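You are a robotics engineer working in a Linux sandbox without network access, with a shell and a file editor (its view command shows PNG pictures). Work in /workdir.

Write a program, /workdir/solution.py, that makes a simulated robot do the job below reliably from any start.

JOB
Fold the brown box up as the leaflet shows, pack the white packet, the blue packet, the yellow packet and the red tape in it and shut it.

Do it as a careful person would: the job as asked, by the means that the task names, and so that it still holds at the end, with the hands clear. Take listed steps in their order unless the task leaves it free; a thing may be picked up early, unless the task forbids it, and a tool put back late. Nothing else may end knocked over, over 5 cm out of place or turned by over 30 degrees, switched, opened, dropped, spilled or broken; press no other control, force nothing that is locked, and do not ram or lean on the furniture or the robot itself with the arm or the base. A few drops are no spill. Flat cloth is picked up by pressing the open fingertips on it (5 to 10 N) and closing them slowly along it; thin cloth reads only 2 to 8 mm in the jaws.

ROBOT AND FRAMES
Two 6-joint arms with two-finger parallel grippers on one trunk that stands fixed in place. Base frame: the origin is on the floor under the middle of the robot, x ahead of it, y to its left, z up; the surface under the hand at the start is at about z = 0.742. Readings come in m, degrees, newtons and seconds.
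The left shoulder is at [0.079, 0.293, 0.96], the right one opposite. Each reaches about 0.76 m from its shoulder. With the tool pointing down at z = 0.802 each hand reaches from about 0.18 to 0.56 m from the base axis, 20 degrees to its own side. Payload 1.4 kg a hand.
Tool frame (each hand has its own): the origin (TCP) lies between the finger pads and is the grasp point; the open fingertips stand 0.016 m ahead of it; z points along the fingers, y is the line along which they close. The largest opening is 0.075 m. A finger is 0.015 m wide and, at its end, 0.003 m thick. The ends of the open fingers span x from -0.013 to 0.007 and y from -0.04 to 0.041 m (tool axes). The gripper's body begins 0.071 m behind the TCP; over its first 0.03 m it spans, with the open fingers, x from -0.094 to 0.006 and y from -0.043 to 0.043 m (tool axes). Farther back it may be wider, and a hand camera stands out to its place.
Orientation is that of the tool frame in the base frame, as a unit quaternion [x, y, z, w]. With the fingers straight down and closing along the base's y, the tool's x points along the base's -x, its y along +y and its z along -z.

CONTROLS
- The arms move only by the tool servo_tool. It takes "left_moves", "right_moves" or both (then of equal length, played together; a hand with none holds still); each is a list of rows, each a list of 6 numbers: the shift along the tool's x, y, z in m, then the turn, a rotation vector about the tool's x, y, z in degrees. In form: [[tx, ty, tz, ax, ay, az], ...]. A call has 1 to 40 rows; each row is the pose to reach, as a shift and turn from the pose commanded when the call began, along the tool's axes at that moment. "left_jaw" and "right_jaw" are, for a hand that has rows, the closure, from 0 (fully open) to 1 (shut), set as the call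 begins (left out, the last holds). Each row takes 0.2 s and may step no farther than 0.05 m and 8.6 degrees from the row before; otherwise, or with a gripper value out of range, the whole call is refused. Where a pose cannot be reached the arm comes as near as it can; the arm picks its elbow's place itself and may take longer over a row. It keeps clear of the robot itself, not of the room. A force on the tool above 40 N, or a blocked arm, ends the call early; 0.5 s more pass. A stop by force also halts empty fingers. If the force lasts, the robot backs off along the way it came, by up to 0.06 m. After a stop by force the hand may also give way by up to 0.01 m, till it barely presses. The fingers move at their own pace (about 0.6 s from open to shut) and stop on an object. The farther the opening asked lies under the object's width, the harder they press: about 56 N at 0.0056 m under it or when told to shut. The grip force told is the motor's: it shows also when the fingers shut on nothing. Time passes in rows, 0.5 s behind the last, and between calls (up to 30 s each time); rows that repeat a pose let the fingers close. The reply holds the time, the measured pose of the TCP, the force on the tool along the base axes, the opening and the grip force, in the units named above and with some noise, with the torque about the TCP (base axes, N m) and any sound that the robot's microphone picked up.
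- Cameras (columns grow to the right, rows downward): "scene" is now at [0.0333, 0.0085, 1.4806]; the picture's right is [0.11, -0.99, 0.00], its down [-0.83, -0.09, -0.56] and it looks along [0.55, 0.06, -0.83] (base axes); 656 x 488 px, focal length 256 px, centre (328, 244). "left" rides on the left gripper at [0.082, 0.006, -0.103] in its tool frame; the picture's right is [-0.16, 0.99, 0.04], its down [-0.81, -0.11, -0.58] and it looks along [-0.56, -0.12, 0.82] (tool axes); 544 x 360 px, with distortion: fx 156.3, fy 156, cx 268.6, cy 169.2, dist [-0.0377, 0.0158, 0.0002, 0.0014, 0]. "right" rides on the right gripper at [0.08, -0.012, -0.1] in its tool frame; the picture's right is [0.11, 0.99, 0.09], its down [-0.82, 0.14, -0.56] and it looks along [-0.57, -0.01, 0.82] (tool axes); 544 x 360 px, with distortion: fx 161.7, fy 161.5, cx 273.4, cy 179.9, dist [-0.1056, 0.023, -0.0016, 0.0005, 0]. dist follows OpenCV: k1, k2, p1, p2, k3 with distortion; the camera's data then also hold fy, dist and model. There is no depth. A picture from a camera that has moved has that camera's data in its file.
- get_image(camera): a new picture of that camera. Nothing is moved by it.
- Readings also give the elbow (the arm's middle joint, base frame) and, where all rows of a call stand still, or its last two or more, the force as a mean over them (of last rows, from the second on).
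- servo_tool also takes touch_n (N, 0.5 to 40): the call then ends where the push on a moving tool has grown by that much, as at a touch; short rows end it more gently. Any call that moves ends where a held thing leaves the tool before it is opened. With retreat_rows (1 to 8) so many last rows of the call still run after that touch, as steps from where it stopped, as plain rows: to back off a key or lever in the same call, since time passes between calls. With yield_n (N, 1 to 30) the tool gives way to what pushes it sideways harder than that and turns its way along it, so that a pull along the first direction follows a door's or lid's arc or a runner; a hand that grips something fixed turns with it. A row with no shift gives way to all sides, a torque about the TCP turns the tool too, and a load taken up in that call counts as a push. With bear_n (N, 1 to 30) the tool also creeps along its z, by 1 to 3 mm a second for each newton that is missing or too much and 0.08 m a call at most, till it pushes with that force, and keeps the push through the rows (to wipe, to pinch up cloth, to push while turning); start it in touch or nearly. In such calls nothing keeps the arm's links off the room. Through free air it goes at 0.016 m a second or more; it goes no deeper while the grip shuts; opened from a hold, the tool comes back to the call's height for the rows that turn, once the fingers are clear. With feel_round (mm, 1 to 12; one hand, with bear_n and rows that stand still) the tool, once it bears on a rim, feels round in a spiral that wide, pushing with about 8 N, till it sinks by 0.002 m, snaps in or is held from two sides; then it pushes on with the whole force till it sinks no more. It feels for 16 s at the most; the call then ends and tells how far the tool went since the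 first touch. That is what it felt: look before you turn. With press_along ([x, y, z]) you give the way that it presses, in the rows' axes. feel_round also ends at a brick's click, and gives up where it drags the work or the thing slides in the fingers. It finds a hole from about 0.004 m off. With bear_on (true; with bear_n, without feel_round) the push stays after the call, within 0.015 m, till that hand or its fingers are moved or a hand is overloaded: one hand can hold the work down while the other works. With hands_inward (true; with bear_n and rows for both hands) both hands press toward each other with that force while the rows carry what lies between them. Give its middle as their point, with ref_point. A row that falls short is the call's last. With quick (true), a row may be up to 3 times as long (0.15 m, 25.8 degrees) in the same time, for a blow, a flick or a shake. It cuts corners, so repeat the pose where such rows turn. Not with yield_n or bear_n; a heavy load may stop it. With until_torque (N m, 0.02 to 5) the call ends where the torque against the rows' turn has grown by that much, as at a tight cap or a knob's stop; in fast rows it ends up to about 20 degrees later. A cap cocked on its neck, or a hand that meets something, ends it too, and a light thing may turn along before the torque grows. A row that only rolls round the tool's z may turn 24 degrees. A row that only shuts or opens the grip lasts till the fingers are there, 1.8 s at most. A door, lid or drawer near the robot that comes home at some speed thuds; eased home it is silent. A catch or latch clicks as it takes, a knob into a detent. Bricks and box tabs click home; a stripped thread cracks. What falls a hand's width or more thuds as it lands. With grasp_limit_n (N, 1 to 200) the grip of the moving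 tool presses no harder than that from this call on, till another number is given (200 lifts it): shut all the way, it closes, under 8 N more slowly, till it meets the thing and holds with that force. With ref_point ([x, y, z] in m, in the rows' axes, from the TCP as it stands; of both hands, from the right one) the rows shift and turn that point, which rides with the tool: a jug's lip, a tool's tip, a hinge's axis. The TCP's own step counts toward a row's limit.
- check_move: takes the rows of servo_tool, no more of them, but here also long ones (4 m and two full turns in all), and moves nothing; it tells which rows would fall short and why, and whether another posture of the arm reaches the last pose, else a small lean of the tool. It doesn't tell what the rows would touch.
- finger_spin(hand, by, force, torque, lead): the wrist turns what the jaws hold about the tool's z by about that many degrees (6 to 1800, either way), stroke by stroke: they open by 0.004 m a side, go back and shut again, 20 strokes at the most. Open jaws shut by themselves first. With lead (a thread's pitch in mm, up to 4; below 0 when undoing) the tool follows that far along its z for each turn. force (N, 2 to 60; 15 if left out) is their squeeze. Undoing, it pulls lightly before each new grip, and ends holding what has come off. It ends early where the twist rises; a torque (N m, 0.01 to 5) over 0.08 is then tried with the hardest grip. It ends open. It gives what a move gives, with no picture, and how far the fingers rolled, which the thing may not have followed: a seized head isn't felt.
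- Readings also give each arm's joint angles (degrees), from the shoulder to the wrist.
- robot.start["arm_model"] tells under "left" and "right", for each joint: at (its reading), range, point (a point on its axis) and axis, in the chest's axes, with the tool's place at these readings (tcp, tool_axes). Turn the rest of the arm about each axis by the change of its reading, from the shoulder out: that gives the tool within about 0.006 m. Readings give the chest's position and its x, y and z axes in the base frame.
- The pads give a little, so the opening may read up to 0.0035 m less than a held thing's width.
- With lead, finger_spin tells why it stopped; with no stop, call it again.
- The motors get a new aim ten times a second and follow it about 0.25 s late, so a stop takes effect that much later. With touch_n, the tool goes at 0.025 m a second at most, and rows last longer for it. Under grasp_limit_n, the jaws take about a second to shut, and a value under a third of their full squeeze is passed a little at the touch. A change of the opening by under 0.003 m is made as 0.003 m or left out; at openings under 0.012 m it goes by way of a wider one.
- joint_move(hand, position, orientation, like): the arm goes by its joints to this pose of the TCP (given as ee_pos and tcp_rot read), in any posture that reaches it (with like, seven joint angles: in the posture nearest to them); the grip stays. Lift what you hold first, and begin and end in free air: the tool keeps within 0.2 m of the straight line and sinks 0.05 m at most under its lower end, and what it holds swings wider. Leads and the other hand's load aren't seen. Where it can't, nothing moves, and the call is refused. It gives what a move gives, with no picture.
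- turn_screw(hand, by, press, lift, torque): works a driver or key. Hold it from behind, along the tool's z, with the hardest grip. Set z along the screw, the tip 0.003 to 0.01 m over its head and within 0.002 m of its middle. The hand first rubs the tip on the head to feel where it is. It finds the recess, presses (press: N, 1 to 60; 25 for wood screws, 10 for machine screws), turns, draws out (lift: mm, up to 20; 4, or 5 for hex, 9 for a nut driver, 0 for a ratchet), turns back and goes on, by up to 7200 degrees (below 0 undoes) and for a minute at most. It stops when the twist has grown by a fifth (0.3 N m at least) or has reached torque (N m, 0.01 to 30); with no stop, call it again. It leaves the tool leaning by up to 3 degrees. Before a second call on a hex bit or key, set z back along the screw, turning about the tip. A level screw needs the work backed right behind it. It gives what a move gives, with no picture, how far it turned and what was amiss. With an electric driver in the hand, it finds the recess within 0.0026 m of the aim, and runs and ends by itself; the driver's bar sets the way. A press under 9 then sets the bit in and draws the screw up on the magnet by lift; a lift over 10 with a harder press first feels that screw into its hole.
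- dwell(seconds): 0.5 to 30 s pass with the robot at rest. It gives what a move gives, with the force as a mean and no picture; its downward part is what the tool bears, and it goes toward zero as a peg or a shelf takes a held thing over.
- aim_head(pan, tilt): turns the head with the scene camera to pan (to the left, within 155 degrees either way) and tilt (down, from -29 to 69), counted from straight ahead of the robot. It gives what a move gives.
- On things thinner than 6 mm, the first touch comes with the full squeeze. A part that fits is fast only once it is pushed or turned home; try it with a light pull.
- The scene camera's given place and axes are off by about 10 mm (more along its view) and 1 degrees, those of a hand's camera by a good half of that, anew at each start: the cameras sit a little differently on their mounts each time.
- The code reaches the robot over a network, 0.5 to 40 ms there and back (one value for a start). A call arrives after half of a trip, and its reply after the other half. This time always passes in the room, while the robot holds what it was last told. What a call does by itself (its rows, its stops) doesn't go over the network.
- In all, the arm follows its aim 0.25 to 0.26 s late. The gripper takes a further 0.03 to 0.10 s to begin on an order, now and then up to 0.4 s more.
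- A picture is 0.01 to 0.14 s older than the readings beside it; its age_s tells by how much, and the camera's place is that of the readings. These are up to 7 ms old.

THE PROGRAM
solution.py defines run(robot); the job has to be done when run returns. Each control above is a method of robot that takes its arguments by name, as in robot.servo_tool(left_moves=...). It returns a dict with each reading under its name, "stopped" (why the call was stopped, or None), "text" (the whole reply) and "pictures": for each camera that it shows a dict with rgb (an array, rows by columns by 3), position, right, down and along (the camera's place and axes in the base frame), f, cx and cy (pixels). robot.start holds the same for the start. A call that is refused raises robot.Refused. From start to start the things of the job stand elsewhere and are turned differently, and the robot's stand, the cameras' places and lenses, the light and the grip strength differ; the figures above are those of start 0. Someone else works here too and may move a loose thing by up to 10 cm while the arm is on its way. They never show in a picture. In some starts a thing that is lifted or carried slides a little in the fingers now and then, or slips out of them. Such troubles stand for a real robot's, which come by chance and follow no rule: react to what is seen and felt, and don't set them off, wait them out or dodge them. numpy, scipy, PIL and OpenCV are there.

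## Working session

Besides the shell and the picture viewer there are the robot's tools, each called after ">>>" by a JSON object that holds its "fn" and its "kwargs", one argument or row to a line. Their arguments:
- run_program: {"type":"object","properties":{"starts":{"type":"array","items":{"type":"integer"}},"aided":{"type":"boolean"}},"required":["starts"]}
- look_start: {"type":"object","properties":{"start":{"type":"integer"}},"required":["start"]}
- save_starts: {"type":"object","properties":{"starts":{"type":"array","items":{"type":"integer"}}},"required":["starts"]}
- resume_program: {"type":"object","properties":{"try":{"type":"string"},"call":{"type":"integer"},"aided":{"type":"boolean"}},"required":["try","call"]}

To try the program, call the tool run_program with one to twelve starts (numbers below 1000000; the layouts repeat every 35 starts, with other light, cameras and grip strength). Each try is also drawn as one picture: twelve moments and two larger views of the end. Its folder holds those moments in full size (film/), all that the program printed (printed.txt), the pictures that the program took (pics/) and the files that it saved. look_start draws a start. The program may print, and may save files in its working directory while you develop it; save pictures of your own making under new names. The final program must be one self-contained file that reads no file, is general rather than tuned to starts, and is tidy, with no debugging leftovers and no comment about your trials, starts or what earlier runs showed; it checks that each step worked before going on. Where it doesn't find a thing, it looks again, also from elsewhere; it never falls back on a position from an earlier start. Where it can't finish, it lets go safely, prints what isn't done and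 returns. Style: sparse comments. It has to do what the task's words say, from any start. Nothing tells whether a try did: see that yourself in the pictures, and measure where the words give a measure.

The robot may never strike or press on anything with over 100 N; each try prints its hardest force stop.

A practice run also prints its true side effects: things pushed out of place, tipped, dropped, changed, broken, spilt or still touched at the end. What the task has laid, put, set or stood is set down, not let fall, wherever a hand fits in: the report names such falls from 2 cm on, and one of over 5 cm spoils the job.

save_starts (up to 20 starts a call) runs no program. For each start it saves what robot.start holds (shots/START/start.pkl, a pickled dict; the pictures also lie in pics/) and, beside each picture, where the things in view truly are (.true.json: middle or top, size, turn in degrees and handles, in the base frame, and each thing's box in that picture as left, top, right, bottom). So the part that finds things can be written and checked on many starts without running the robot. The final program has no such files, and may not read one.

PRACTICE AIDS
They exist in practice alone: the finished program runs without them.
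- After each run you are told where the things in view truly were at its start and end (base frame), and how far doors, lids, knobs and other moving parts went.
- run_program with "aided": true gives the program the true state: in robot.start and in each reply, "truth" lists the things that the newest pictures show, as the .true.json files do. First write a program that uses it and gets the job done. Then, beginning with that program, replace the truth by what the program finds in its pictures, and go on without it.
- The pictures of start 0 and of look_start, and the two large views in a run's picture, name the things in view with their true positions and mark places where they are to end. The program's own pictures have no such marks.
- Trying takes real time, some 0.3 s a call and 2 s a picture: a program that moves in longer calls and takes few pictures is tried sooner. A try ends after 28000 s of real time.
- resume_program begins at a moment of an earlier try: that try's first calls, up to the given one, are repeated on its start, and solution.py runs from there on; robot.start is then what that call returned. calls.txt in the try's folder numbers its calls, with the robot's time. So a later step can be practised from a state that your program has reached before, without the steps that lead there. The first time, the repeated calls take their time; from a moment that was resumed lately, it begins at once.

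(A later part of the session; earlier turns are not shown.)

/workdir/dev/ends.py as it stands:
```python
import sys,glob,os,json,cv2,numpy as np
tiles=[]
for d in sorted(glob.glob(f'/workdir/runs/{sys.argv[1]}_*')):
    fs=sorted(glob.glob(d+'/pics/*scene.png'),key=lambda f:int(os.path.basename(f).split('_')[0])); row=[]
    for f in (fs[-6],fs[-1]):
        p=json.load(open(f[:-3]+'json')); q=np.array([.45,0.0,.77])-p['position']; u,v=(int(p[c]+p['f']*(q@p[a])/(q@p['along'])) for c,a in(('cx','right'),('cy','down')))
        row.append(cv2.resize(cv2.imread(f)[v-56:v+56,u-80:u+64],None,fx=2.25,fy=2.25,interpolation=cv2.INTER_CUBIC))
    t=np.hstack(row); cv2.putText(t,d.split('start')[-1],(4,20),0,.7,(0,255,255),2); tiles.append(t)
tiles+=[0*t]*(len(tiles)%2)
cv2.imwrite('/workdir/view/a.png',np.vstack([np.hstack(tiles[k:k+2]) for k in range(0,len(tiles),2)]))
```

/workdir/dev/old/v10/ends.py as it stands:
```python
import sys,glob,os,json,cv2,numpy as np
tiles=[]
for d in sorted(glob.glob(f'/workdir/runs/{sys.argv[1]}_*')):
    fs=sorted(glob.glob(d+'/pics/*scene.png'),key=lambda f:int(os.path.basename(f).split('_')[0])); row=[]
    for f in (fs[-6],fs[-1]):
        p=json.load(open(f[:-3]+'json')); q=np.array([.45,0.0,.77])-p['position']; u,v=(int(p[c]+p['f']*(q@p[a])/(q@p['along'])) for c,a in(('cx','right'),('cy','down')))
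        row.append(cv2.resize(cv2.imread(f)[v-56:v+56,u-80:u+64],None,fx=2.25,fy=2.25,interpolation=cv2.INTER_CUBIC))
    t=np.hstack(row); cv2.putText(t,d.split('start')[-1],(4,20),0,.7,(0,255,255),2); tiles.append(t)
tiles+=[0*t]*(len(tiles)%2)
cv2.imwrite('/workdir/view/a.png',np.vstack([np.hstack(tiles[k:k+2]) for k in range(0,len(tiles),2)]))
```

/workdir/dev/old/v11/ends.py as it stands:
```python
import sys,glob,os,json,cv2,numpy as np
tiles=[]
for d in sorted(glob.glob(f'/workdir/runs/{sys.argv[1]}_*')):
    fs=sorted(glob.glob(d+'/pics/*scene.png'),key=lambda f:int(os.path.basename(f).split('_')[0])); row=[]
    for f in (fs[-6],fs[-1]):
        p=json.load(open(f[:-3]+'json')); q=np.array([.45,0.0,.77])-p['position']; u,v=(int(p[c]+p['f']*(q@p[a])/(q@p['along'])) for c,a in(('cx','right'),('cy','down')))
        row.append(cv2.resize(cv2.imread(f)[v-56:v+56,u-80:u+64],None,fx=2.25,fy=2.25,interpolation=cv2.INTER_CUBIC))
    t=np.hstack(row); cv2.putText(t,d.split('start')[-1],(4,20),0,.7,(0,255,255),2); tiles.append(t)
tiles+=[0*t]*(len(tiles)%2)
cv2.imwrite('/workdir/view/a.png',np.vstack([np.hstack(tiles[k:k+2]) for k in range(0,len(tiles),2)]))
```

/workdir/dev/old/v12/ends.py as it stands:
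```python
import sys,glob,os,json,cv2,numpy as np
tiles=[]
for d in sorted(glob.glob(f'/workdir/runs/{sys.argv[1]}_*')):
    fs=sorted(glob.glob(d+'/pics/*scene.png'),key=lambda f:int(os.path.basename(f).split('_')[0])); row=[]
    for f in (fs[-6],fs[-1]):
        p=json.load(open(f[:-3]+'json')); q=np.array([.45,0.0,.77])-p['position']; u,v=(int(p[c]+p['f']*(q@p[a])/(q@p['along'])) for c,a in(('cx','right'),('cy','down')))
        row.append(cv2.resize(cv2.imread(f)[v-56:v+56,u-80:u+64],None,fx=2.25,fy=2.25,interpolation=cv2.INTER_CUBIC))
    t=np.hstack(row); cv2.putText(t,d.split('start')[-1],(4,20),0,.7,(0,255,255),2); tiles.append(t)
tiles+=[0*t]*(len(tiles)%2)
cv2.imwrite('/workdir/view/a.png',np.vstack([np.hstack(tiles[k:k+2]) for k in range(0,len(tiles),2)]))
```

View /workdir/view/a.png

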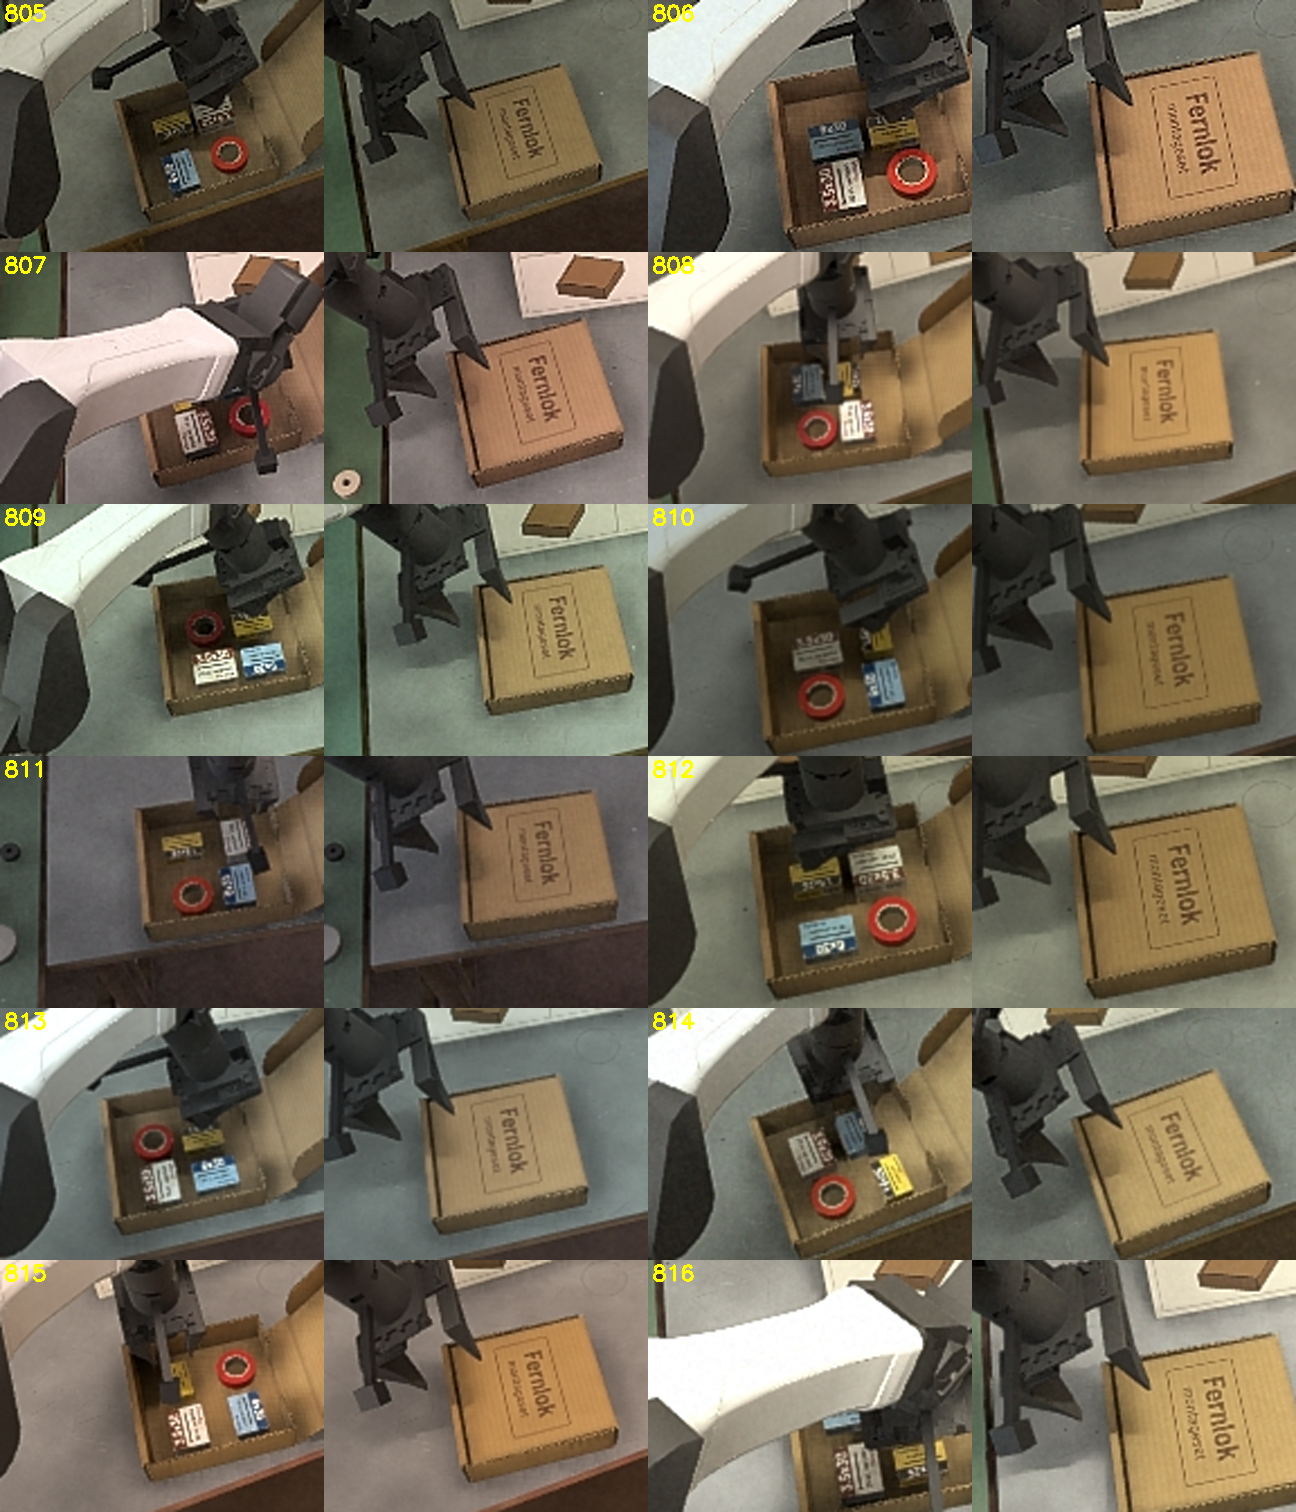

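>>> {"fn": "run_program", "kwargs": {
  "starts": [817,818,819,820,821,822,823,824,825,826,827,828]
}}

```text
start 817: the program ran to its end; ended at 1495 s after 717 calls; force stops 0; side effects: none; picture: runs/142_start817/film.png
truly, at the start (base frame, m): brown box middle [0.423, -0.181, 0.744], turned 175.0 degrees; white packet middle [0.575, 0.109, 0.753], turned 72.0 degrees; brown box inside top [0.422, -0.182, 0.745], turned 175.0 degrees; blue packet middle [0.495, 0.056, 0.753], turned -138.0 degrees; yellow packet middle [0.442, 0.14, 0.752], turned 131.0 degrees; red tape middle [0.327, 0.122, 0.752], turned -177.0 degrees; small buffing wheel middle [0.355, 0.23, 0.749], turned -112.0 degrees; large buffing wheel middle [0.284, 0.243, 0.749], turned -113.0 degrees; knurled nut middle [0.492, 0.271, 0.75], turned 77.0 degrees; brown box right front ear middle [0.318, -0.048, 0.744], turned to -0.0 degrees (shut 90.0, open 0.0); brown box right side middle [0.306, -0.169, 0.744], turned to 0.0 degrees (shut 90.0, open 0.0); brown box inner wall middle [0.44, -0.002, 0.744], turned to 0.0 degrees (shut 90.0, open 0.0); medium buffing wheel middle [0.159, 0.262, 0.749], turned -117.0 degrees; oil bottle middle [0.496, 0.367, 0.78], turned -123.0 degrees; brown box wall top middle [0.437, -0.03, 0.744], turned to -0.0 degrees (shut 90.0, open 0.0); brown box front wall middle [0.434, -0.059, 0.744], turned to -0.0 degrees (shut 90.0, open 0.0)
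truly, at the end (base frame, m): brown box inside top [0.407, -0.083, 0.745], turned 176.0 degrees; polishing case middle [0.27, 0.514, 0.779], turned -92.0 degrees; green polish bar middle [0.45, 0.544, 0.754], turned -76.0 degrees; white polish bar middle [0.452, 0.476, 0.754], turned -90.0 degrees; brown polish bar middle [0.459, 0.421, 0.754], turned -88.0 degrees; large buffing wheel middle [0.284, 0.243, 0.749], turned -113.0 degrees; oil bottle middle [0.496, 0.367, 0.78], turned -123.0 degrees; small buffing wheel middle [0.355, 0.23, 0.749], turned -112.0 degrees; brown box right back ear middle [0.337, -0.169, 0.77], turned to 89.5 degrees (shut 90.0, open 0.0)
truly, parts that move: brown box right front ear turns from 90 (shut) to 0 (open) degrees: -0 at the start, -17.1 to 150.6 on the way, 89.6 at the end; brown box right side turns from 90 (shut) to 0 (open) degrees: 0 at the start, 0 to 143.9 on the way, 89.8 at the end; brown box inner wall turns from 90 (shut) to 0 (open) degrees: 0 at the start, -0.1 to 108.9 on the way, 84.9 at the end; brown box wall top turns from 90 (shut) to 0 (open) degrees: -0 at the start, -0 to 98.4 on the way, 94.4 at the end; brown box front wall turns from 90 (shut) to 0 (open) degrees: -0 at the start, -0.1 to 91.9 on the way, 89.5 at the end; brown box right back ear turns from 90 (shut) to 0 (open) degrees: 0 at the start, -17.4 to 158.6 on the way, 89.5 at the end; brown box back wall turns from 90 (shut) to 0 (open) degrees: -0 at the start, -0.5 to 90.5 on the way, 87.7 at the end; brown box right lid wing turns from 90 (shut) to 0 (open) degrees: 0 at the start, 0 to 162.7 on the way, 95.3 at the end

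start 818: the program ran to its end; ended at 1518 s after 705 calls; force stops 2, the hardest at 40 N; side effects: none; picture: runs/142_start818/film.png
truly, at the start (base frame, m): brown box middle [0.384, -0.126, 0.743], turned 151.0 degrees; white packet middle [0.514, 0.12, 0.752], turned -22.0 degrees; brown box inside top [0.384, -0.127, 0.744], turned 151.0 degrees; blue packet middle [0.305, 0.274, 0.752], turned 91.0 degrees; yellow packet middle [0.329, 0.147, 0.751], turned 64.0 degrees; red tape middle [0.433, 0.222, 0.751], turned 38.0 degrees; small buffing wheel middle [0.399, 0.346, 0.748], turned -96.0 degrees; large buffing wheel middle [0.256, 0.352, 0.748], turned -91.0 degrees; brown box right side middle [0.282, -0.07, 0.743], turned to 0.0 degrees (shut 90.0, open 0.0); brown box right front ear middle [0.341, 0.038, 0.743], turned to -0.0 degrees (shut 90.0, open 0.0); knurled nut middle [0.395, 0.416, 0.749], turned 54.0 degrees; brown box right back ear middle [0.223, -0.177, 0.743], turned to 0.0 degrees (shut 90.0, open 0.0); medium buffing wheel middle [0.156, 0.353, 0.748], turned -87.0 degrees; oil bottle middle [0.457, 0.439, 0.779], turned -89.0 degrees; brown box inner wall middle [0.471, 0.032, 0.743], turned to -0.0 degrees (shut 90.0, open 0.0); brown box back wall middle [0.326, -0.233, 0.743], turned to -0.0 degrees (shut 90.0, open 0.0)
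truly, at the end (base frame, m): brown box middle [0.415, -0.024, 0.743], turned 176.0 degrees; polishing case middle [0.246, 0.591, 0.778], turned -91.0 degrees; large buffing wheel middle [0.256, 0.352, 0.748], turned -91.0 degrees; knurled nut middle [0.395, 0.416, 0.749], turned 54.0 degrees; white polish bar middle [0.421, 0.569, 0.753], turned -89.0 degrees; brown polish bar middle [0.438, 0.506, 0.753], turned -100.0 degrees; oil bottle middle [0.457, 0.439, 0.779], turned -89.0 degrees; green polish bar middle [0.437, 0.643, 0.753], turned -123.0 degrees; small buffing wheel middle [0.399, 0.346, 0.748], turned -96.0 degrees; wax tin middle [0.466, 0.727, 0.754], turned -60.0 degrees; battery cell middle [0.33, -0.87, 0.78], turned 89.0 degrees
truly, parts that move: brown box right side turns from 90 (shut) to 0 (open) degrees: 0 at the start, 0 to 146.1 on the way, 89.7 at the end; brown box right front ear turns from 90 (shut) to 0 (open) degrees: -0 at the start, -22.5 to 149.5 on the way, 89.6 at the end; brown box right back ear turns from 90 (shut) to 0 (open) degrees: 0 at the start, -22.8 to 153.8 on the way, 89.5 at the end; brown box inner wall turns from 90 (shut) to 0 (open) degrees: -0 at the start, -0 to 108 on the way, 84.9 at the end; brown box back wall turns from 90 (shut) to 0 (open) degrees: -0 at the start, -0.7 to 90.5 on the way, 87.7 at the end; brown box front wall turns from 90 (shut) to 0 (open) degrees: -0 at the start, -0.1 to 91.6 on the way, 89.5 at the end; brown box wall top turns from 90 (shut) to 0 (open) degrees: -0 at the start, -0.5 to 98 on the way, 94.3 at the end; brown box right lid wing turns from 90 (shut) to 0 (open) degrees: 0 at the start, 0 to 160.9 on the way, 94.1 at the end

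start 819: the program ran to its end; ended at 1700 s after 812 calls; force stops 0; side effects: none; picture: runs/142_start819/film.png
truly, at the start (base frame, m): brown box middle [0.387, -0.088, 0.747], turned -165.0 degrees; white packet middle [0.489, 0.19, 0.757], turned 21.0 degrees; brown box inside top [0.388, -0.089, 0.749], turned -165.0 degrees; blue packet middle [0.387, 0.283, 0.756], turned -50.0 degrees; yellow packet middle [0.285, 0.167, 0.756], turned 30.0 degrees; red tape middle [0.637, 0.204, 0.755], turned 76.0 degrees; brown box right front ear middle [0.243, 0.001, 0.747], turned to -0.0 degrees (shut 90.0, open 0.0); brown box right side middle [0.274, -0.118, 0.747], turned to 0.0 degrees (shut 90.0, open 0.0); oil bottle middle [0.301, 0.429, 0.784], turned -123.0 degrees; brown box front wall middle [0.356, 0.031, 0.747], turned to -0.0 degrees (shut 90.0, open 0.0); brown box wall top middle [0.348, 0.059, 0.747], turned to -0.0 degrees (shut 90.0, open 0.0); white polish bar middle [0.315, 0.562, 0.758], turned -81.0 degrees; polishing case middle [0.141, 0.592, 0.783], turned -88.0 degrees; brown box inner wall middle [0.341, 0.086, 0.747], turned to 0.0 degrees (shut 90.0, open 0.0); brown polish bar middle [0.381, 0.514, 0.758], turned -57.0 degrees; brown box right back ear middle [0.305, -0.235, 0.747], turned to 0.0 degrees (shut 90.0, open 0.0)
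truly, at the end (base frame, m): polishing case middle [0.141, 0.592, 0.783], turned -88.0 degrees; oil bottle middle [0.301, 0.429, 0.784], turned -123.0 degrees; white polish bar middle [0.315, 0.562, 0.758], turned -81.0 degrees; brown polish bar middle [0.381, 0.514, 0.758], turned -57.0 degrees; green polish bar middle [0.33, 0.668, 0.758], turned -102.0 degrees; large buffing wheel middle [0.182, 0.325, 0.753], turned -83.0 degrees; knurled nut middle [0.367, 0.388, 0.753], turned 119.0 degrees; small buffing wheel middle [0.264, 0.311, 0.753], turned -88.0 degrees; wax tin middle [0.339, 0.749, 0.759], turned -27.0 degrees; polishing kit leaflet middle [0.535, 0.607, 0.878], turned -83.0 degrees
truly, parts that move: brown box right front ear turns from 90 (shut) to 0 (open) degrees: -0 at the start, -20.6 to 150.3 on the way, 89.6 at the end; brown box right side turns from 90 (shut) to 0 (open) degrees: 0 at the start, 0 to 145.6 on the way, 89.9 at the end; brown box front wall turns from 90 (shut) to 0 (open) degrees: -0 at the start, -0.3 to 90.6 on the way, 89.5 at the end; brown box wall top turns from 90 (shut) to 0 (open) degrees: -0 at the start, -0 to 98.3 on the way, 94.4 at the end; brown box inner wall turns from 90 (shut) to 0 (open) degrees: 0 at the start, 0 to 110 on the way, 84.9 at the end; brown box right back ear turns from 90 (shut) to 0 (open) degrees: 0 at the start, -20.9 to 154.1 on the way, 89.5 at the end; brown box back wall turns from 90 (shut) to 0 (open) degrees: -0 at the start, -0.6 to 90.5 on the way, 87.7 at the end; brown box right lid wing turns from 90 (shut) to 0 (open) degrees: 0 at the start, 0 to 162.7 on the way, 95.5 at the end

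start 820: the program ran to its end; ended at 1446 s after 703 calls; force stops 0; side effects: none; picture: runs/142_start820/film.png
truly, at the start (base frame, m): brown box middle [0.485, -0.212, 0.742], turned 167.0 degrees; white packet middle [0.522, 0.101, 0.752], turned -173.0 degrees; brown box inside top [0.484, -0.214, 0.744], turned 167.0 degrees; blue packet middle [0.621, 0.098, 0.751], turned -4.0 degrees; yellow packet middle [0.362, 0.107, 0.751], turned 71.0 degrees; red tape middle [0.604, 0.162, 0.75], turned -126.0 degrees; white polish bar middle [0.429, 0.507, 0.753], turned -89.0 degrees; polishing case middle [0.226, 0.542, 0.778], turned -85.0 degrees; green polish bar middle [0.434, 0.574, 0.753], turned -68.0 degrees; brown polish bar middle [0.435, 0.421, 0.753], turned -67.0 degrees; brown box right side middle [0.371, -0.186, 0.742], turned to 0.0 degrees (shut 90.0, open 0.0); brown box right front ear middle [0.398, -0.067, 0.742], turned to -0.0 degrees (shut 90.0, open 0.0); wax tin middle [0.398, 0.684, 0.754], turned -67.0 degrees; oil bottle middle [0.47, 0.352, 0.779], turned -116.0 degrees; small buffing wheel middle [0.399, 0.331, 0.748], turned -43.0 degrees; brown box right back ear middle [0.344, -0.305, 0.742], turned to 0.0 degrees (shut 90.0, open 0.0)
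truly, at the end (base frame, m): brown box middle [0.395, -0.034, 0.742], turned -175.0 degrees; brown box inside top [0.395, -0.036, 0.744], turned -175.0 degrees; polishing case middle [0.226, 0.542, 0.778], turned -85.0 degrees; white polish bar middle [0.429, 0.507, 0.753], turned -89.0 degrees; green polish bar middle [0.434, 0.574, 0.753], turned -68.0 degrees; brown polish bar middle [0.435, 0.421, 0.753], turned -67.0 degrees; wax tin middle [0.398, 0.684, 0.754], turned -67.0 degrees; medium buffing wheel middle [0.2, 0.259, 0.748], turned -85.0 degrees; large buffing wheel middle [0.284, 0.267, 0.748], turned -85.0 degrees; small buffing wheel middle [0.399, 0.331, 0.748], turned -43.0 degrees; oil bottle middle [0.47, 0.352, 0.779], turned -116.0 degrees; knurled nut middle [0.46, 0.267, 0.748], turned 44.0 degrees
truly, parts that move: brown box right side turns from 90 (shut) to 0 (open) degrees: 0 at the start, 0 to 142 on the way, 89.8 at the end; brown box right front ear turns from 90 (shut) to 0 (open) degrees: -0 at the start, -12.1 to 151.2 on the way, 89.6 at the end; brown box right back ear turns from 90 (shut) to 0 (open) degrees: 0 at the start, -12.3 to 157 on the way, 89.5 at the end; brown box front wall turns from 90 (shut) to 0 (open) degrees: -0 at the start, -0.1 to 92.1 on the way, 89.5 at the end; brown box wall top turns from 90 (shut) to 0 (open) degrees: -0 at the start, -0 to 97 on the way, 94.3 at the end; brown box inner wall turns from 90 (shut) to 0 (open) degrees: 0 at the start, 0 to 108.8 on the way, 84.9 at the end; brown box back wall turns from 90 (shut) to 0 (open) degrees: -0 at the start, -0.7 to 90.5 on the way, 87.7 at the end; brown box right lid wing turns from 90 (shut) to 0 (open) degrees: 0 at the start, 0 to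 161.9 on the way, 95.1 at the end

start 821: the program ran to its end; ended at 1910 s after 889 calls; force stops 1, the hardest at 40 N; side effects: none; picture: runs/142_start821/film.png
truly, at the start (base frame, m): brown box middle [0.315, -0.138, 0.736], turned 146.0 degrees; white packet middle [0.426, 0.205, 0.746], turned -108.0 degrees; brown box inside top [0.314, -0.14, 0.738], turned 146.0 degrees; blue packet middle [0.469, 0.127, 0.745], turned -112.0 degrees; yellow packet middle [0.369, 0.112, 0.745], turned 29.0 degrees; red tape middle [0.547, 0.008, 0.744], turned 51.0 degrees; brown box front wall middle [0.384, -0.037, 0.736], turned to -0.0 degrees (shut 90.0, open 0.0); brown box right side middle [0.218, -0.072, 0.736], turned to 0.0 degrees (shut 90.0, open 0.0); brown box left side middle [0.411, -0.204, 0.736], turned to 0.0 degrees (shut 90.0, open 0.0); brown box wall top middle [0.4, -0.014, 0.736], turned to -0.0 degrees (shut 90.0, open 0.0); brown box back wall middle [0.246, -0.239, 0.736], turned to -0.0 degrees (shut 90.0, open 0.0); brown box right front ear middle [0.287, 0.029, 0.736], turned to -0.0 degrees (shut 90.0, open 0.0); brown box inner wall middle [0.416, 0.01, 0.736], turned to 0.0 degrees (shut 90.0, open 0.0); brown box left front ear middle [0.48, -0.103, 0.736], turned to -0.0 degrees (shut 90.0, open 0.0); brown box right back ear middle [0.149, -0.173, 0.736], turned to 0.0 degrees (shut 90.0, open 0.0); brown box left back ear middle [0.342, -0.305, 0.736], turned to 0.0 degrees (shut 90.0, open 0.0)
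truly, at the end (base frame, m): brown box middle [0.454, 0.052, 0.736], turned 157.0 degrees; medium buffing wheel middle [0.418, 0.386, 0.742], turned -97.0 degrees; box leaflet middle [0.516, -0.335, 0.868], turned -128.0 degrees; large buffing wheel middle [0.476, 0.294, 0.742], turned -151.0 degrees
truly, parts that move: brown box front wall turns from 90 (shut) to 0 (open) degrees: -0 at the start, -0.1 to 90.5 on the way, 89.5 at the end; brown box right side turns from 90 (shut) to 0 (open) degrees: 0 at the start, 0 to 143.7 on the way, 89.9 at the end; brown box left side turns from 90 (shut) to 0 (open) degrees: 0 at the start, 0 to 149.3 on the way, 89.7 at the end; brown box wall top turns from 90 (shut) to 0 (open) degrees: -0 at the start, -0.2 to 98.1 on the way, 94.4 at the end; brown box back wall turns from 90 (shut) to 0 (open) degrees: -0 at the start, -0.3 to 90.6 on the way, 87.7 at the end; brown box right front ear turns from 90 (shut) to 0 (open) degrees: -0 at the start, -16.9 to 151.8 on the way, 89.6 at the end; brown box inner wall turns from 90 (shut) to 0 (open) degrees: 0 at the start, 0 to 106.2 on the way, 84.8 at the end; brown box left front ear turns from 90 (shut) to 0 (open) degrees: -0 at the start, -31.5 to 153.6 on the way, 89.6 at the end

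start 822: the program ran to its end; ended at 1810 s after 849 calls; force stops 0; side effects: none; picture: runs/142_start822/film.png
truly, at the start (base frame, m): brown box middle [0.442, -0.321, 0.741], turned 169.0 degrees; white packet middle [0.45, -0.027, 0.751], turned -26.0 degrees; brown box inside top [0.442, -0.322, 0.743], turned 169.0 degrees; blue packet middle [0.354, -0.093, 0.75], turned 155.0 degrees; yellow packet middle [0.538, 0.043, 0.75], turned -180.0 degrees; red tape middle [0.664, -0.023, 0.749], turned -11.0 degrees; polishing case middle [0.345, 0.413, 0.777], turned -94.0 degrees; brown box right side middle [0.327, -0.299, 0.741], turned to 0.0 degrees (shut 90.0, open 0.0); brown box right front ear middle [0.35, -0.178, 0.741], turned to -0.0 degrees (shut 90.0, open 0.0); brown box right back ear middle [0.304, -0.418, 0.741], turned to 0.0 degrees (shut 90.0, open 0.0); brown box front wall middle [0.465, -0.201, 0.741], turned to -0.0 degrees (shut 90.0, open 0.0); white polish bar middle [0.519, 0.384, 0.752], turned -92.0 degrees; oil bottle middle [0.486, 0.246, 0.778], turned -56.0 degrees; brown box back wall middle [0.419, -0.441, 0.741], turned to -0.0 degrees (shut 90.0, open 0.0); brown box wall top middle [0.47, -0.172, 0.741], turned to -0.0 degrees (shut 90.0, open 0.0); medium buffing wheel middle [0.257, 0.17, 0.747], turned -70.0 degrees
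truly, at the end (base frame, m): brown box inside top [0.419, -0.056, 0.743], turned 176.0 degrees; polishing case middle [0.345, 0.413, 0.777], turned -94.0 degrees; white polish bar middle [0.519, 0.384, 0.752], turned -92.0 degrees; wax tin middle [0.552, 0.541, 0.753], turned -34.0 degrees; green polish bar middle [0.553, 0.466, 0.752], turned -67.0 degrees; medium buffing wheel middle [0.257, 0.17, 0.747], turned -70.0 degrees
truly, parts that move: brown box right side turns from 90 (shut) to 0 (open) degrees: 0 at the start, 0 to 146.2 on the way, 90 at the end; brown box right front ear turns from 90 (shut) to 0 (open) degrees: -0 at the start, -22.5 to 151.8 on the way, 89.6 at the end; brown box right back ear turns from 90 (shut) to 0 (open) degrees: 0 at the start, -22.8 to 155.5 on the way, 89.5 at the end; brown box front wall turns from 90 (shut) to 0 (open) degrees: -0 at the start, -0.1 to 90.6 on the way, 89.5 at the end; brown box back wall turns from 90 (shut) to 0 (open) degrees: -0 at the start, -0.2 to 90.5 on the way, 87.7 at the end; brown box wall top turns from 90 (shut) to 0 (open) degrees: -0 at the start, -0 to 98.1 on the way, 94.4 at the end; brown box inner wall turns from 90 (shut) to 0 (open) degrees: 0 at the start, 0 to 108.9 on the way, 84.9 at the end; brown box right lid wing turns from 90 (shut) to 0 (open) degrees: 0 at the start, 0 to 159.2 on the way, 93.2 at the end

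start 823: the program ran to its end; ended at 1399 s after 692 calls; force stops 0; side effects: none; picture: runs/142_start823/film.png
truly, at the start (base frame, m): brown box middle [0.468, -0.077, 0.744], turned 167.0 degrees; white packet middle [0.606, 0.258, 0.754], turned -155.0 degrees; brown box inside top [0.467, -0.079, 0.746], turned 167.0 degrees; blue packet middle [0.535, 0.242, 0.753], turned -81.0 degrees; yellow packet middle [0.387, 0.157, 0.753], turned -120.0 degrees; red tape middle [0.392, 0.252, 0.752], turned 152.0 degrees; brown box right side middle [0.353, -0.052, 0.744], turned to 0.0 degrees (shut 90.0, open 0.0); brown box right front ear middle [0.38, 0.067, 0.744], turned to -0.0 degrees (shut 90.0, open 0.0); brown box right back ear middle [0.327, -0.171, 0.744], turned to 0.0 degrees (shut 90.0, open 0.0); large buffing wheel middle [0.296, 0.362, 0.75], turned -66.0 degrees; brown box front wall middle [0.494, 0.042, 0.744], turned to -0.0 degrees (shut 90.0, open 0.0); small buffing wheel middle [0.406, 0.37, 0.75], turned -92.0 degrees; brown box back wall middle [0.441, -0.197, 0.744], turned to -0.0 degrees (shut 90.0, open 0.0); brown box wall top middle [0.5, 0.07, 0.744], turned to -0.0 degrees (shut 90.0, open 0.0); medium buffing wheel middle [0.197, 0.373, 0.75], turned -64.0 degrees; brown box inner wall middle [0.507, 0.098, 0.744], turned to -0.0 degrees (shut 90.0, open 0.0)
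truly, at the end (base frame, m): brown box middle [0.42, -0.006, 0.744], turned -176.0 degrees; brown box inside top [0.42, -0.008, 0.746], turned -176.0 degrees; polishing case middle [0.255, 0.638, 0.78], turned -90.0 degrees; medium buffing wheel middle [0.197, 0.373, 0.75], turned -64.0 degrees; large buffing wheel middle [0.296, 0.362, 0.75], turned -66.0 degrees; white polish bar middle [0.437, 0.615, 0.755], turned -83.0 degrees; small buffing wheel middle [0.406, 0.37, 0.75], turned -92.0 degrees; oil bottle middle [0.498, 0.461, 0.781], turned -106.0 degrees; brown polish bar middle [0.493, 0.537, 0.755], turned -120.0 degrees; green polish bar middle [0.443, 0.695, 0.755], turned -92.0 degrees; knurled nut middle [0.497, 0.401, 0.75], turned 66.0 degrees; wax tin middle [0.472, 0.758, 0.756], turned -57.0 degrees
truly, parts that move: brown box right side turns from 90 (shut) to 0 (open) degrees: 0 at the start, 0 to 147.1 on the way, 89.8 at the end; brown box right front ear turns from 90 (shut) to 0 (open) degrees: -0 at the start, -25.3 to 147.7 on the way, 89.6 at the end; brown box right back ear turns from 90 (shut) to 0 (open) degrees: 0 at the start, -25.7 to 151.5 on the way, 89.5 at the end; brown box front wall turns from 90 (shut) to 0 (open) degrees: -0 at the start, -0 to 90.7 on the way, 89.5 at the end; brown box back wall turns from 90 (shut) to 0 (open) degrees: -0 at the start, -0.6 to 90.5 on the way, 87.7 at the end; brown box wall top turns from 90 (shut) to 0 (open) degrees: -0 at the start, -0.1 to 98.2 on the way, 94.2 at the end; brown box inner wall turns from 90 (shut) to 0 (open) degrees: -0 at the start, -0 to 109.8 on the way, 85.8 at the end; brown box right lid wing turns from 90 (shut) to 0 (open) degrees: 0 at the start,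 0 to 163.2 on the way, 95.9 at the end

start 824: the program ran to its end; ended at 1379 s after 680 calls; force stops 0; side effects: none; picture: runs/142_start824/film.png
truly, at the start (base frame, m): brown box middle [0.443, -0.089, 0.744], turned -170.0 degrees; white packet middle [0.328, 0.15, 0.754], turned 83.0 degrees; brown box inside top [0.443, -0.09, 0.746], turned -170.0 degrees; blue packet middle [0.412, 0.249, 0.753], turned -88.0 degrees; yellow packet middle [0.54, 0.229, 0.753], turned 100.0 degrees; red tape middle [0.623, 0.205, 0.752], turned 133.0 degrees; brown box right side middle [0.328, -0.11, 0.744], turned to 0.0 degrees (shut 90.0, open 0.0); brown box right front ear middle [0.306, 0.011, 0.744], turned to -0.0 degrees (shut 90.0, open 0.0); small buffing wheel middle [0.323, 0.352, 0.75], turned -105.0 degrees; large buffing wheel middle [0.247, 0.356, 0.75], turned -83.0 degrees; brown box right back ear middle [0.35, -0.229, 0.744], turned to 0.0 degrees (shut 90.0, open 0.0); knurled nut middle [0.4, 0.39, 0.75], turned 83.0 degrees; brown box front wall middle [0.421, 0.032, 0.744], turned to -0.0 degrees (shut 90.0, open 0.0); oil bottle middle [0.369, 0.444, 0.781], turned -86.0 degrees; brown box inner wall middle [0.411, 0.088, 0.744], turned to 0.0 degrees (shut 90.0, open 0.0); brown box wall top middle [0.416, 0.06, 0.744], turned to -0.0 degrees (shut 90.0, open 0.0)
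truly, at the end (base frame, m): brown box middle [0.429, -0.017, 0.744], turned -178.0 degrees; polishing case middle [0.216, 0.612, 0.78], turned -87.0 degrees; oil bottle middle [0.369, 0.444, 0.781], turned -86.0 degrees; large buffing wheel middle [0.247, 0.356, 0.75], turned -83.0 degrees; white polish bar middle [0.396, 0.593, 0.755], turned -90.0 degrees; small buffing wheel middle [0.323, 0.352, 0.75], turned -105.0 degrees; brown polish bar middle [0.412, 0.53, 0.755], turned -86.0 degrees; knurled nut middle [0.4, 0.39, 0.75], turned 83.0 degrees; battery cell middle [0.401, -0.839, 0.781], turned 93.0 degrees; battery cell middle [0.315, -0.887, 0.781], turned 93.0 degrees
truly, parts that move: brown box right side turns from 90 (shut) to 0 (open) degrees: 0 at the start, 0 to 148.3 on the way, 89.8 at the end; brown box right front ear turns from 90 (shut) to 0 (open) degrees: -0 at the start, -27.8 to 152.7 on the way, 89.6 at the end; brown box right back ear turns from 90 (shut) to 0 (open) degrees: 0 at the start, -28 to 157.2 on the way, 89.5 at the end; brown box front wall turns from 90 (shut) to 0 (open) degrees: -0 at the start, -0.4 to 91.1 on the way, 89.5 at the end; brown box inner wall turns from 90 (shut) to 0 (open) degrees: 0 at the start, 0 to 108.6 on the way, 84.9 at the end; brown box wall top turns from 90 (shut) to 0 (open) degrees: -0 at the start, -0 to 98.1 on the way, 94.4 at the end; brown box right lid wing turns from 90 (shut) to 0 (open) degrees: 0 at the start, 0 to 159.6 on the way, 92.9 at the end; brown box left front ear turns from 90 (shut) to 0 (open) degrees: -0 at the start, -10.9 to 152.9 on the way, 89.6 at the end

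start 825: the program ran to its end; ended at 1803 s after 869 calls; force stops 0; side effects: none; picture: runs/142_start825/film.png
truly, at the start (base frame, m): brown box middle [0.367, -0.163, 0.737], turned 169.0 degrees; white packet middle [0.31, 0.205, 0.747], turned -81.0 degrees; brown box inside top [0.367, -0.165, 0.739], turned 169.0 degrees; blue packet middle [0.28, 0.097, 0.746], turned -81.0 degrees; yellow packet middle [0.41, 0.111, 0.746], turned 25.0 degrees; red tape middle [0.614, 0.103, 0.745], turned -145.0 degrees; knurled nut middle [0.389, 0.246, 0.743], turned 66.0 degrees; brown box front wall middle [0.39, -0.043, 0.737], turned to -0.0 degrees (shut 90.0, open 0.0); brown box right front ear middle [0.275, -0.021, 0.737], turned to -0.0 degrees (shut 90.0, open 0.0); brown box right side middle [0.252, -0.141, 0.737], turned to 0.0 degrees (shut 90.0, open 0.0); brown box wall top middle [0.396, -0.015, 0.737], turned to -0.0 degrees (shut 90.0, open 0.0); small buffing wheel middle [0.319, 0.282, 0.743], turned -93.0 degrees; brown box inner wall middle [0.401, 0.013, 0.737], turned to 0.0 degrees (shut 90.0, open 0.0); oil bottle middle [0.43, 0.318, 0.774], turned -107.0 degrees; large buffing wheel middle [0.239, 0.285, 0.743], turned -93.0 degrees; brown box left front ear middle [0.505, -0.065, 0.737], turned to -0.0 degrees (shut 90.0, open 0.0)
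truly, at the end (base frame, m): brown box middle [0.43, -0.035, 0.737], turned 178.0 degrees; polishing case middle [0.235, 0.541, 0.773], turned -97.0 degrees; white polish bar middle [0.432, 0.517, 0.748], turned -89.0 degrees; brown polish bar middle [0.426, 0.429, 0.748], turned -104.0 degrees; large buffing wheel middle [0.239, 0.285, 0.743], turned -93.0 degrees; green polish bar middle [0.462, 0.59, 0.748], turned -44.0 degrees; small buffing wheel middle [0.319, 0.282, 0.743], turned -93.0 degrees; wax tin middle [0.424, 0.689, 0.749], turned -79.0 degrees; oil bottle middle [0.43, 0.318, 0.774], turned -107.0 degrees; knurled nut middle [0.389, 0.246, 0.743], turned 66.0 degrees
truly, parts that move: brown box front wall turns from 90 (shut) to 0 (open) degrees: -0 at the start, -0.1 to 91.3 on the way, 89.5 at the end; brown box right front ear turns from 90 (shut) to 0 (open) degrees: -0 at the start, -15.6 to 151.5 on the way, 89.6 at the end; brown box right side turns from 90 (shut) to 0 (open) degrees: 0 at the start, 0 to 143.4 on the way, 90 at the end; brown box wall top turns from 90 (shut) to 0 (open) degrees: -0 at the start, -0 to 97.8 on the way, 94.2 at the end; brown box inner wall turns from 90 (shut) to 0 (open) degrees: 0 at the start, 0 to 110.6 on the way, 85 at the end; brown box left front ear turns from 90 (shut) to 0 (open) degrees: -0 at the start, -25 to 150 on the way, 89.6 at the end; brown box left side turns from 90 (shut) to 0 (open) degrees: 0 at the start, 0 to 146.9 on the way, 89.7 at the end; brown box back wall turns from 90 (shut) to 0 (open) degrees: -0 at the start, -0.2 to 90.5 on the way, 87.7 at the end

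start 826: the program ran to its end; ended at 1785 s after 915 calls; force stops 0; side effects: none; picture: runs/142_start826/film.png
truly, at the start (base frame, m): brown box middle [0.386, -0.063, 0.75], turned 173.0 degrees; white packet middle [0.472, 0.172, 0.759], turned 78.0 degrees; brown box inside top [0.386, -0.065, 0.751], turned 173.0 degrees; blue packet middle [0.594, 0.135, 0.759], turned 65.0 degrees; yellow packet middle [0.4, 0.222, 0.758], turned -19.0 degrees; red tape middle [0.324, 0.18, 0.758], turned 21.0 degrees; brown box right side middle [0.27, -0.05, 0.75], turned to 0.0 degrees (shut 90.0, open 0.0); brown box right back ear middle [0.256, -0.171, 0.75], turned to 0.0 degrees (shut 90.0, open 0.0); brown box right front ear middle [0.284, 0.072, 0.75], turned to -0.0 degrees (shut 90.0, open 0.0); brown box back wall middle [0.373, -0.185, 0.75], turned to -0.0 degrees (shut 90.0, open 0.0); brown box inner wall middle [0.407, 0.115, 0.75], turned to 0.0 degrees (shut 90.0, open 0.0); brown box wall top middle [0.404, 0.087, 0.75], turned to -0.0 degrees (shut 90.0, open 0.0); brown box front wall middle [0.4, 0.058, 0.75], turned to -0.0 degrees (shut 90.0, open 0.0); brown box right lid wing middle [0.252, -0.292, 0.75], turned to 0.0 degrees (shut 90.0, open 0.0); brown box lid middle [0.359, -0.301, 0.75], turned to 0.0 degrees (shut 90.0, open 0.0); small buffing wheel middle [0.301, 0.381, 0.755], turned -74.0 degrees
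truly, at the end (base frame, m): brown box middle [0.417, -0.02, 0.75], turned 179.0 degrees; polishing case middle [0.211, 0.621, 0.785], turned -91.0 degrees; large buffing wheel middle [0.226, 0.389, 0.755], turned -97.0 degrees; small buffing wheel middle [0.301, 0.381, 0.755], turned -74.0 degrees; oil bottle middle [0.413, 0.492, 0.786], turned -107.0 degrees; brown polish bar middle [0.396, 0.544, 0.76], turned -87.0 degrees; knurled nut middle [0.372, 0.382, 0.756], turned 108.0 degrees; battery cell middle [0.322, -0.838, 0.787], turned 89.0 degrees; battery cell middle [0.366, -0.838, 0.787], turned 89.0 degrees; drilled block middle [0.321, -0.86, 0.76], turned -91.0 degrees; battery cell middle [0.41, -0.839, 0.787], turned 89.0 degrees
truly, parts that move: brown box right side turns from 90 (shut) to 0 (open) degrees: 0 at the start, 0 to 140 on the way, 89.9 at the end; brown box right back ear turns from 90 (shut) to 0 (open) degrees: 0 at the start, -8.3 to 152.3 on the way, 89.5 at the end; brown box right front ear turns from 90 (shut) to 0 (open) degrees: -0 at the start, -8 to 151.8 on the way, 89.6 at the end; brown box back wall turns from 90 (shut) to 0 (open) degrees: -0 at the start, -0.6 to 90.5 on the way, 87.7 at the end; brown box inner wall turns from 90 (shut) to 0 (open) degrees: 0 at the start, -0.4 to 109.1 on the way, 85.6 at the end; brown box wall top turns from 90 (shut) to 0 (open) degrees: -0 at the start, -0.1 to 97.4 on the way, 93.8 at the end; brown box front wall turns from 90 (shut) to 0 (open) degrees: -0 at the start, -1.6 to 92.2 on the way, 89.5 at the end; brown box right lid wing turns from 90 (shut) to 0 (open) degrees: 0 at the start, 0 to 163.3 on the way, 95.8 at the end

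start 827: the program ran to its end; ended at 1802 s after 870 calls; force stops 0; side effects: none; picture: runs/142_start827/film.png
truly, at the start (base frame, m): brown box middle [0.511, -0.081, 0.734], turned -163.0 degrees; white packet middle [0.438, 0.16, 0.744], turned 73.0 degrees; brown box inside top [0.512, -0.082, 0.736], turned -163.0 degrees; blue packet middle [0.538, 0.228, 0.743], turned -17.0 degrees; yellow packet middle [0.688, 0.285, 0.743], turned -157.0 degrees; red tape middle [0.627, 0.227, 0.742], turned 44.0 degrees; brown box right front ear middle [0.363, 0.002, 0.734], turned to -0.0 degrees (shut 90.0, open 0.0); brown box right side middle [0.399, -0.115, 0.734], turned to 0.0 degrees (shut 90.0, open 0.0); large buffing wheel middle [0.298, 0.335, 0.74], turned -53.0 degrees; small buffing wheel middle [0.391, 0.332, 0.74], turned -93.0 degrees; knurled nut middle [0.445, 0.363, 0.74], turned 53.0 degrees; medium buffing wheel middle [0.195, 0.346, 0.74], turned -85.0 degrees; brown box front wall middle [0.475, 0.036, 0.734], turned to -0.0 degrees (shut 90.0, open 0.0); brown box inner wall middle [0.458, 0.091, 0.734], turned to 0.0 degrees (shut 90.0, open 0.0); brown box wall top middle [0.466, 0.064, 0.734], turned to -0.0 degrees (shut 90.0, open 0.0); brown box right back ear middle [0.435, -0.231, 0.734], turned to 0.0 degrees (shut 90.0, open 0.0)
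truly, at the end (base frame, m): polishing case middle [0.275, 0.589, 0.77], turned -84.0 degrees; medium buffing wheel middle [0.195, 0.346, 0.74], turned -85.0 degrees; large buffing wheel middle [0.298, 0.335, 0.74], turned -53.0 degrees; brown polish bar middle [0.457, 0.531, 0.745], turned -80.0 degrees; small buffing wheel middle [0.391, 0.332, 0.74], turned -93.0 degrees; oil bottle middle [0.49, 0.477, 0.771], turned -124.0 degrees; white polish bar middle [0.467, 0.587, 0.745], turned -86.0 degrees; green polish bar middle [0.461, 0.641, 0.745], turned -93.0 degrees; knurled nut middle [0.445, 0.363, 0.74], turned 53.0 degrees; wax tin middle [0.478, 0.732, 0.746], turned -52.0 degrees
truly, parts that move: brown box right front ear turns from 90 (shut) to 0 (open) degrees: -0 at the start, -11.3 to 150.9 on the way, 89.6 at the end; brown box right side turns from 90 (shut) to 0 (open) degrees: 0 at the start, 0 to 141.5 on the way, 90.2 at the end; brown box front wall turns from 90 (shut) to 0 (open) degrees: -0 at the start, -0.1 to 92.2 on the way, 89.5 at the end; brown box inner wall turns from 90 (shut) to 0 (open) degrees: 0 at the start, 0 to 108.3 on the way, 84.8 at the end; brown box wall top turns from 90 (shut) to 0 (open) degrees: -0 at the start, -0 to 97.6 on the way, 94.4 at the end; brown box right back ear turns from 90 (shut) to 0 (open) degrees: 0 at the start, -11.5 to 155.8 on the way, 89.5 at the end; brown box back wall turns from 90 (shut) to 0 (open) degrees: -0 at the start, -0.7 to 90.5 on the way, 87.7 at the end; brown box right lid wing turns from 90 (shut) to 0 (open) degrees: 0 at the start, 0 to 161.7 on the way, 95.2 at the end

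start 828: the program ran to its end; ended at 1848 s after 858 calls; force stops 2, the hardest at 40 N; side effects: none; picture: runs/142_start828/film.png
truly, at the start (base frame, m): brown box middle [0.367, -0.153, 0.746], turned -175.0 degrees; white packet middle [0.596, 0.111, 0.756], turned -4.0 degrees; brown box inside top [0.367, -0.155, 0.748], turned -175.0 degrees; blue packet middle [0.346, 0.144, 0.755], turned 177.0 degrees; yellow packet middle [0.556, 0.225, 0.755], turned -113.0 degrees; red tape middle [0.447, 0.11, 0.754], turned -127.0 degrees; brown box right side middle [0.25, -0.163, 0.746], turned to 0.0 degrees (shut 90.0, open 0.0); brown box front wall middle [0.356, -0.031, 0.746], turned to -0.0 degrees (shut 90.0, open 0.0); small buffing wheel middle [0.29, 0.288, 0.752], turned -67.0 degrees; brown box right front ear middle [0.239, -0.041, 0.746], turned to -0.0 degrees (shut 90.0, open 0.0); brown box wall top middle [0.354, -0.002, 0.746], turned to -0.0 degrees (shut 90.0, open 0.0); knurled nut middle [0.365, 0.322, 0.752], turned 98.0 degrees; brown box inner wall middle [0.351, 0.026, 0.746], turned to 0.0 degrees (shut 90.0, open 0.0); oil bottle middle [0.393, 0.378, 0.783], turned -79.0 degrees; brown box left side middle [0.483, -0.143, 0.746], turned to 0.0 degrees (shut 90.0, open 0.0); large buffing wheel middle [0.203, 0.3, 0.752], turned -86.0 degrees
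truly, at the end (base frame, m): brown box inside top [0.413, -0.054, 0.748], turned -177.0 degrees; polishing case middle [0.173, 0.536, 0.782], turned -86.0 degrees; white polish bar middle [0.349, 0.529, 0.757], turned -84.0 degrees; brown polish bar middle [0.355, 0.443, 0.757], turned -51.0 degrees; green polish bar middle [0.387, 0.601, 0.757], turned -87.0 degrees; oil bottle middle [0.393, 0.378, 0.783], turned -79.0 degrees; large buffing wheel middle [0.203, 0.3, 0.752], turned -86.0 degrees; wax tin middle [0.325, 0.736, 0.758], turned -54.0 degrees; small buffing wheel middle [0.29, 0.288, 0.752], turned -67.0 degrees; knurled nut middle [0.365, 0.322, 0.752], turned 98.0 degrees; polishing kit leaflet middle [0.571, 0.561, 0.878], turned -86.0 degrees
truly, parts that move: brown box right side turns from 90 (shut) to 0 (open) degrees: 0 at the start, 0 to 147.2 on the way, 89.8 at the end; brown box front wall turns from 90 (shut) to 0 (open) degrees: -0 at the start, -0.6 to 90.6 on the way, 89.5 at the end; brown box right front ear turns from 90 (shut) to 0 (open) degrees: -0 at the start, -25.3 to 151.7 on the way, 89.6 at the end; brown box wall top turns from 90 (shut) to 0 (open) degrees: -0 at the start, -0 to 98.1 on the way, 94.4 at the end; brown box inner wall turns from 90 (shut) to 0 (open) degrees: 0 at the start, 0 to 109.8 on the way, 84.8 at the end; brown box left side turns from 90 (shut) to 0 (open) degrees: 0 at the start, 0 to 148.2 on the way, 89.7 at the end; brown box back wall turns from 90 (shut) to 0 (open) degrees: -0 at the start, -0.6 to 90.5 on the way, 87.7 at the end; brown box left front ear turns from 90 (shut) to 0 (open) degrees: -0 at the start, -27.6 to 154.3 on the way, 89.6 at the end
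```

```bash
cd /workdir/dev; cmp ../solution.py old/final_141.py && echo same; cat ../runs/142_start*/printed.txt | wc -c; rm -f ../view/a.png; OMP_NUM_THREADS=1 python3 ends.py 142
```

```text
same
0
```

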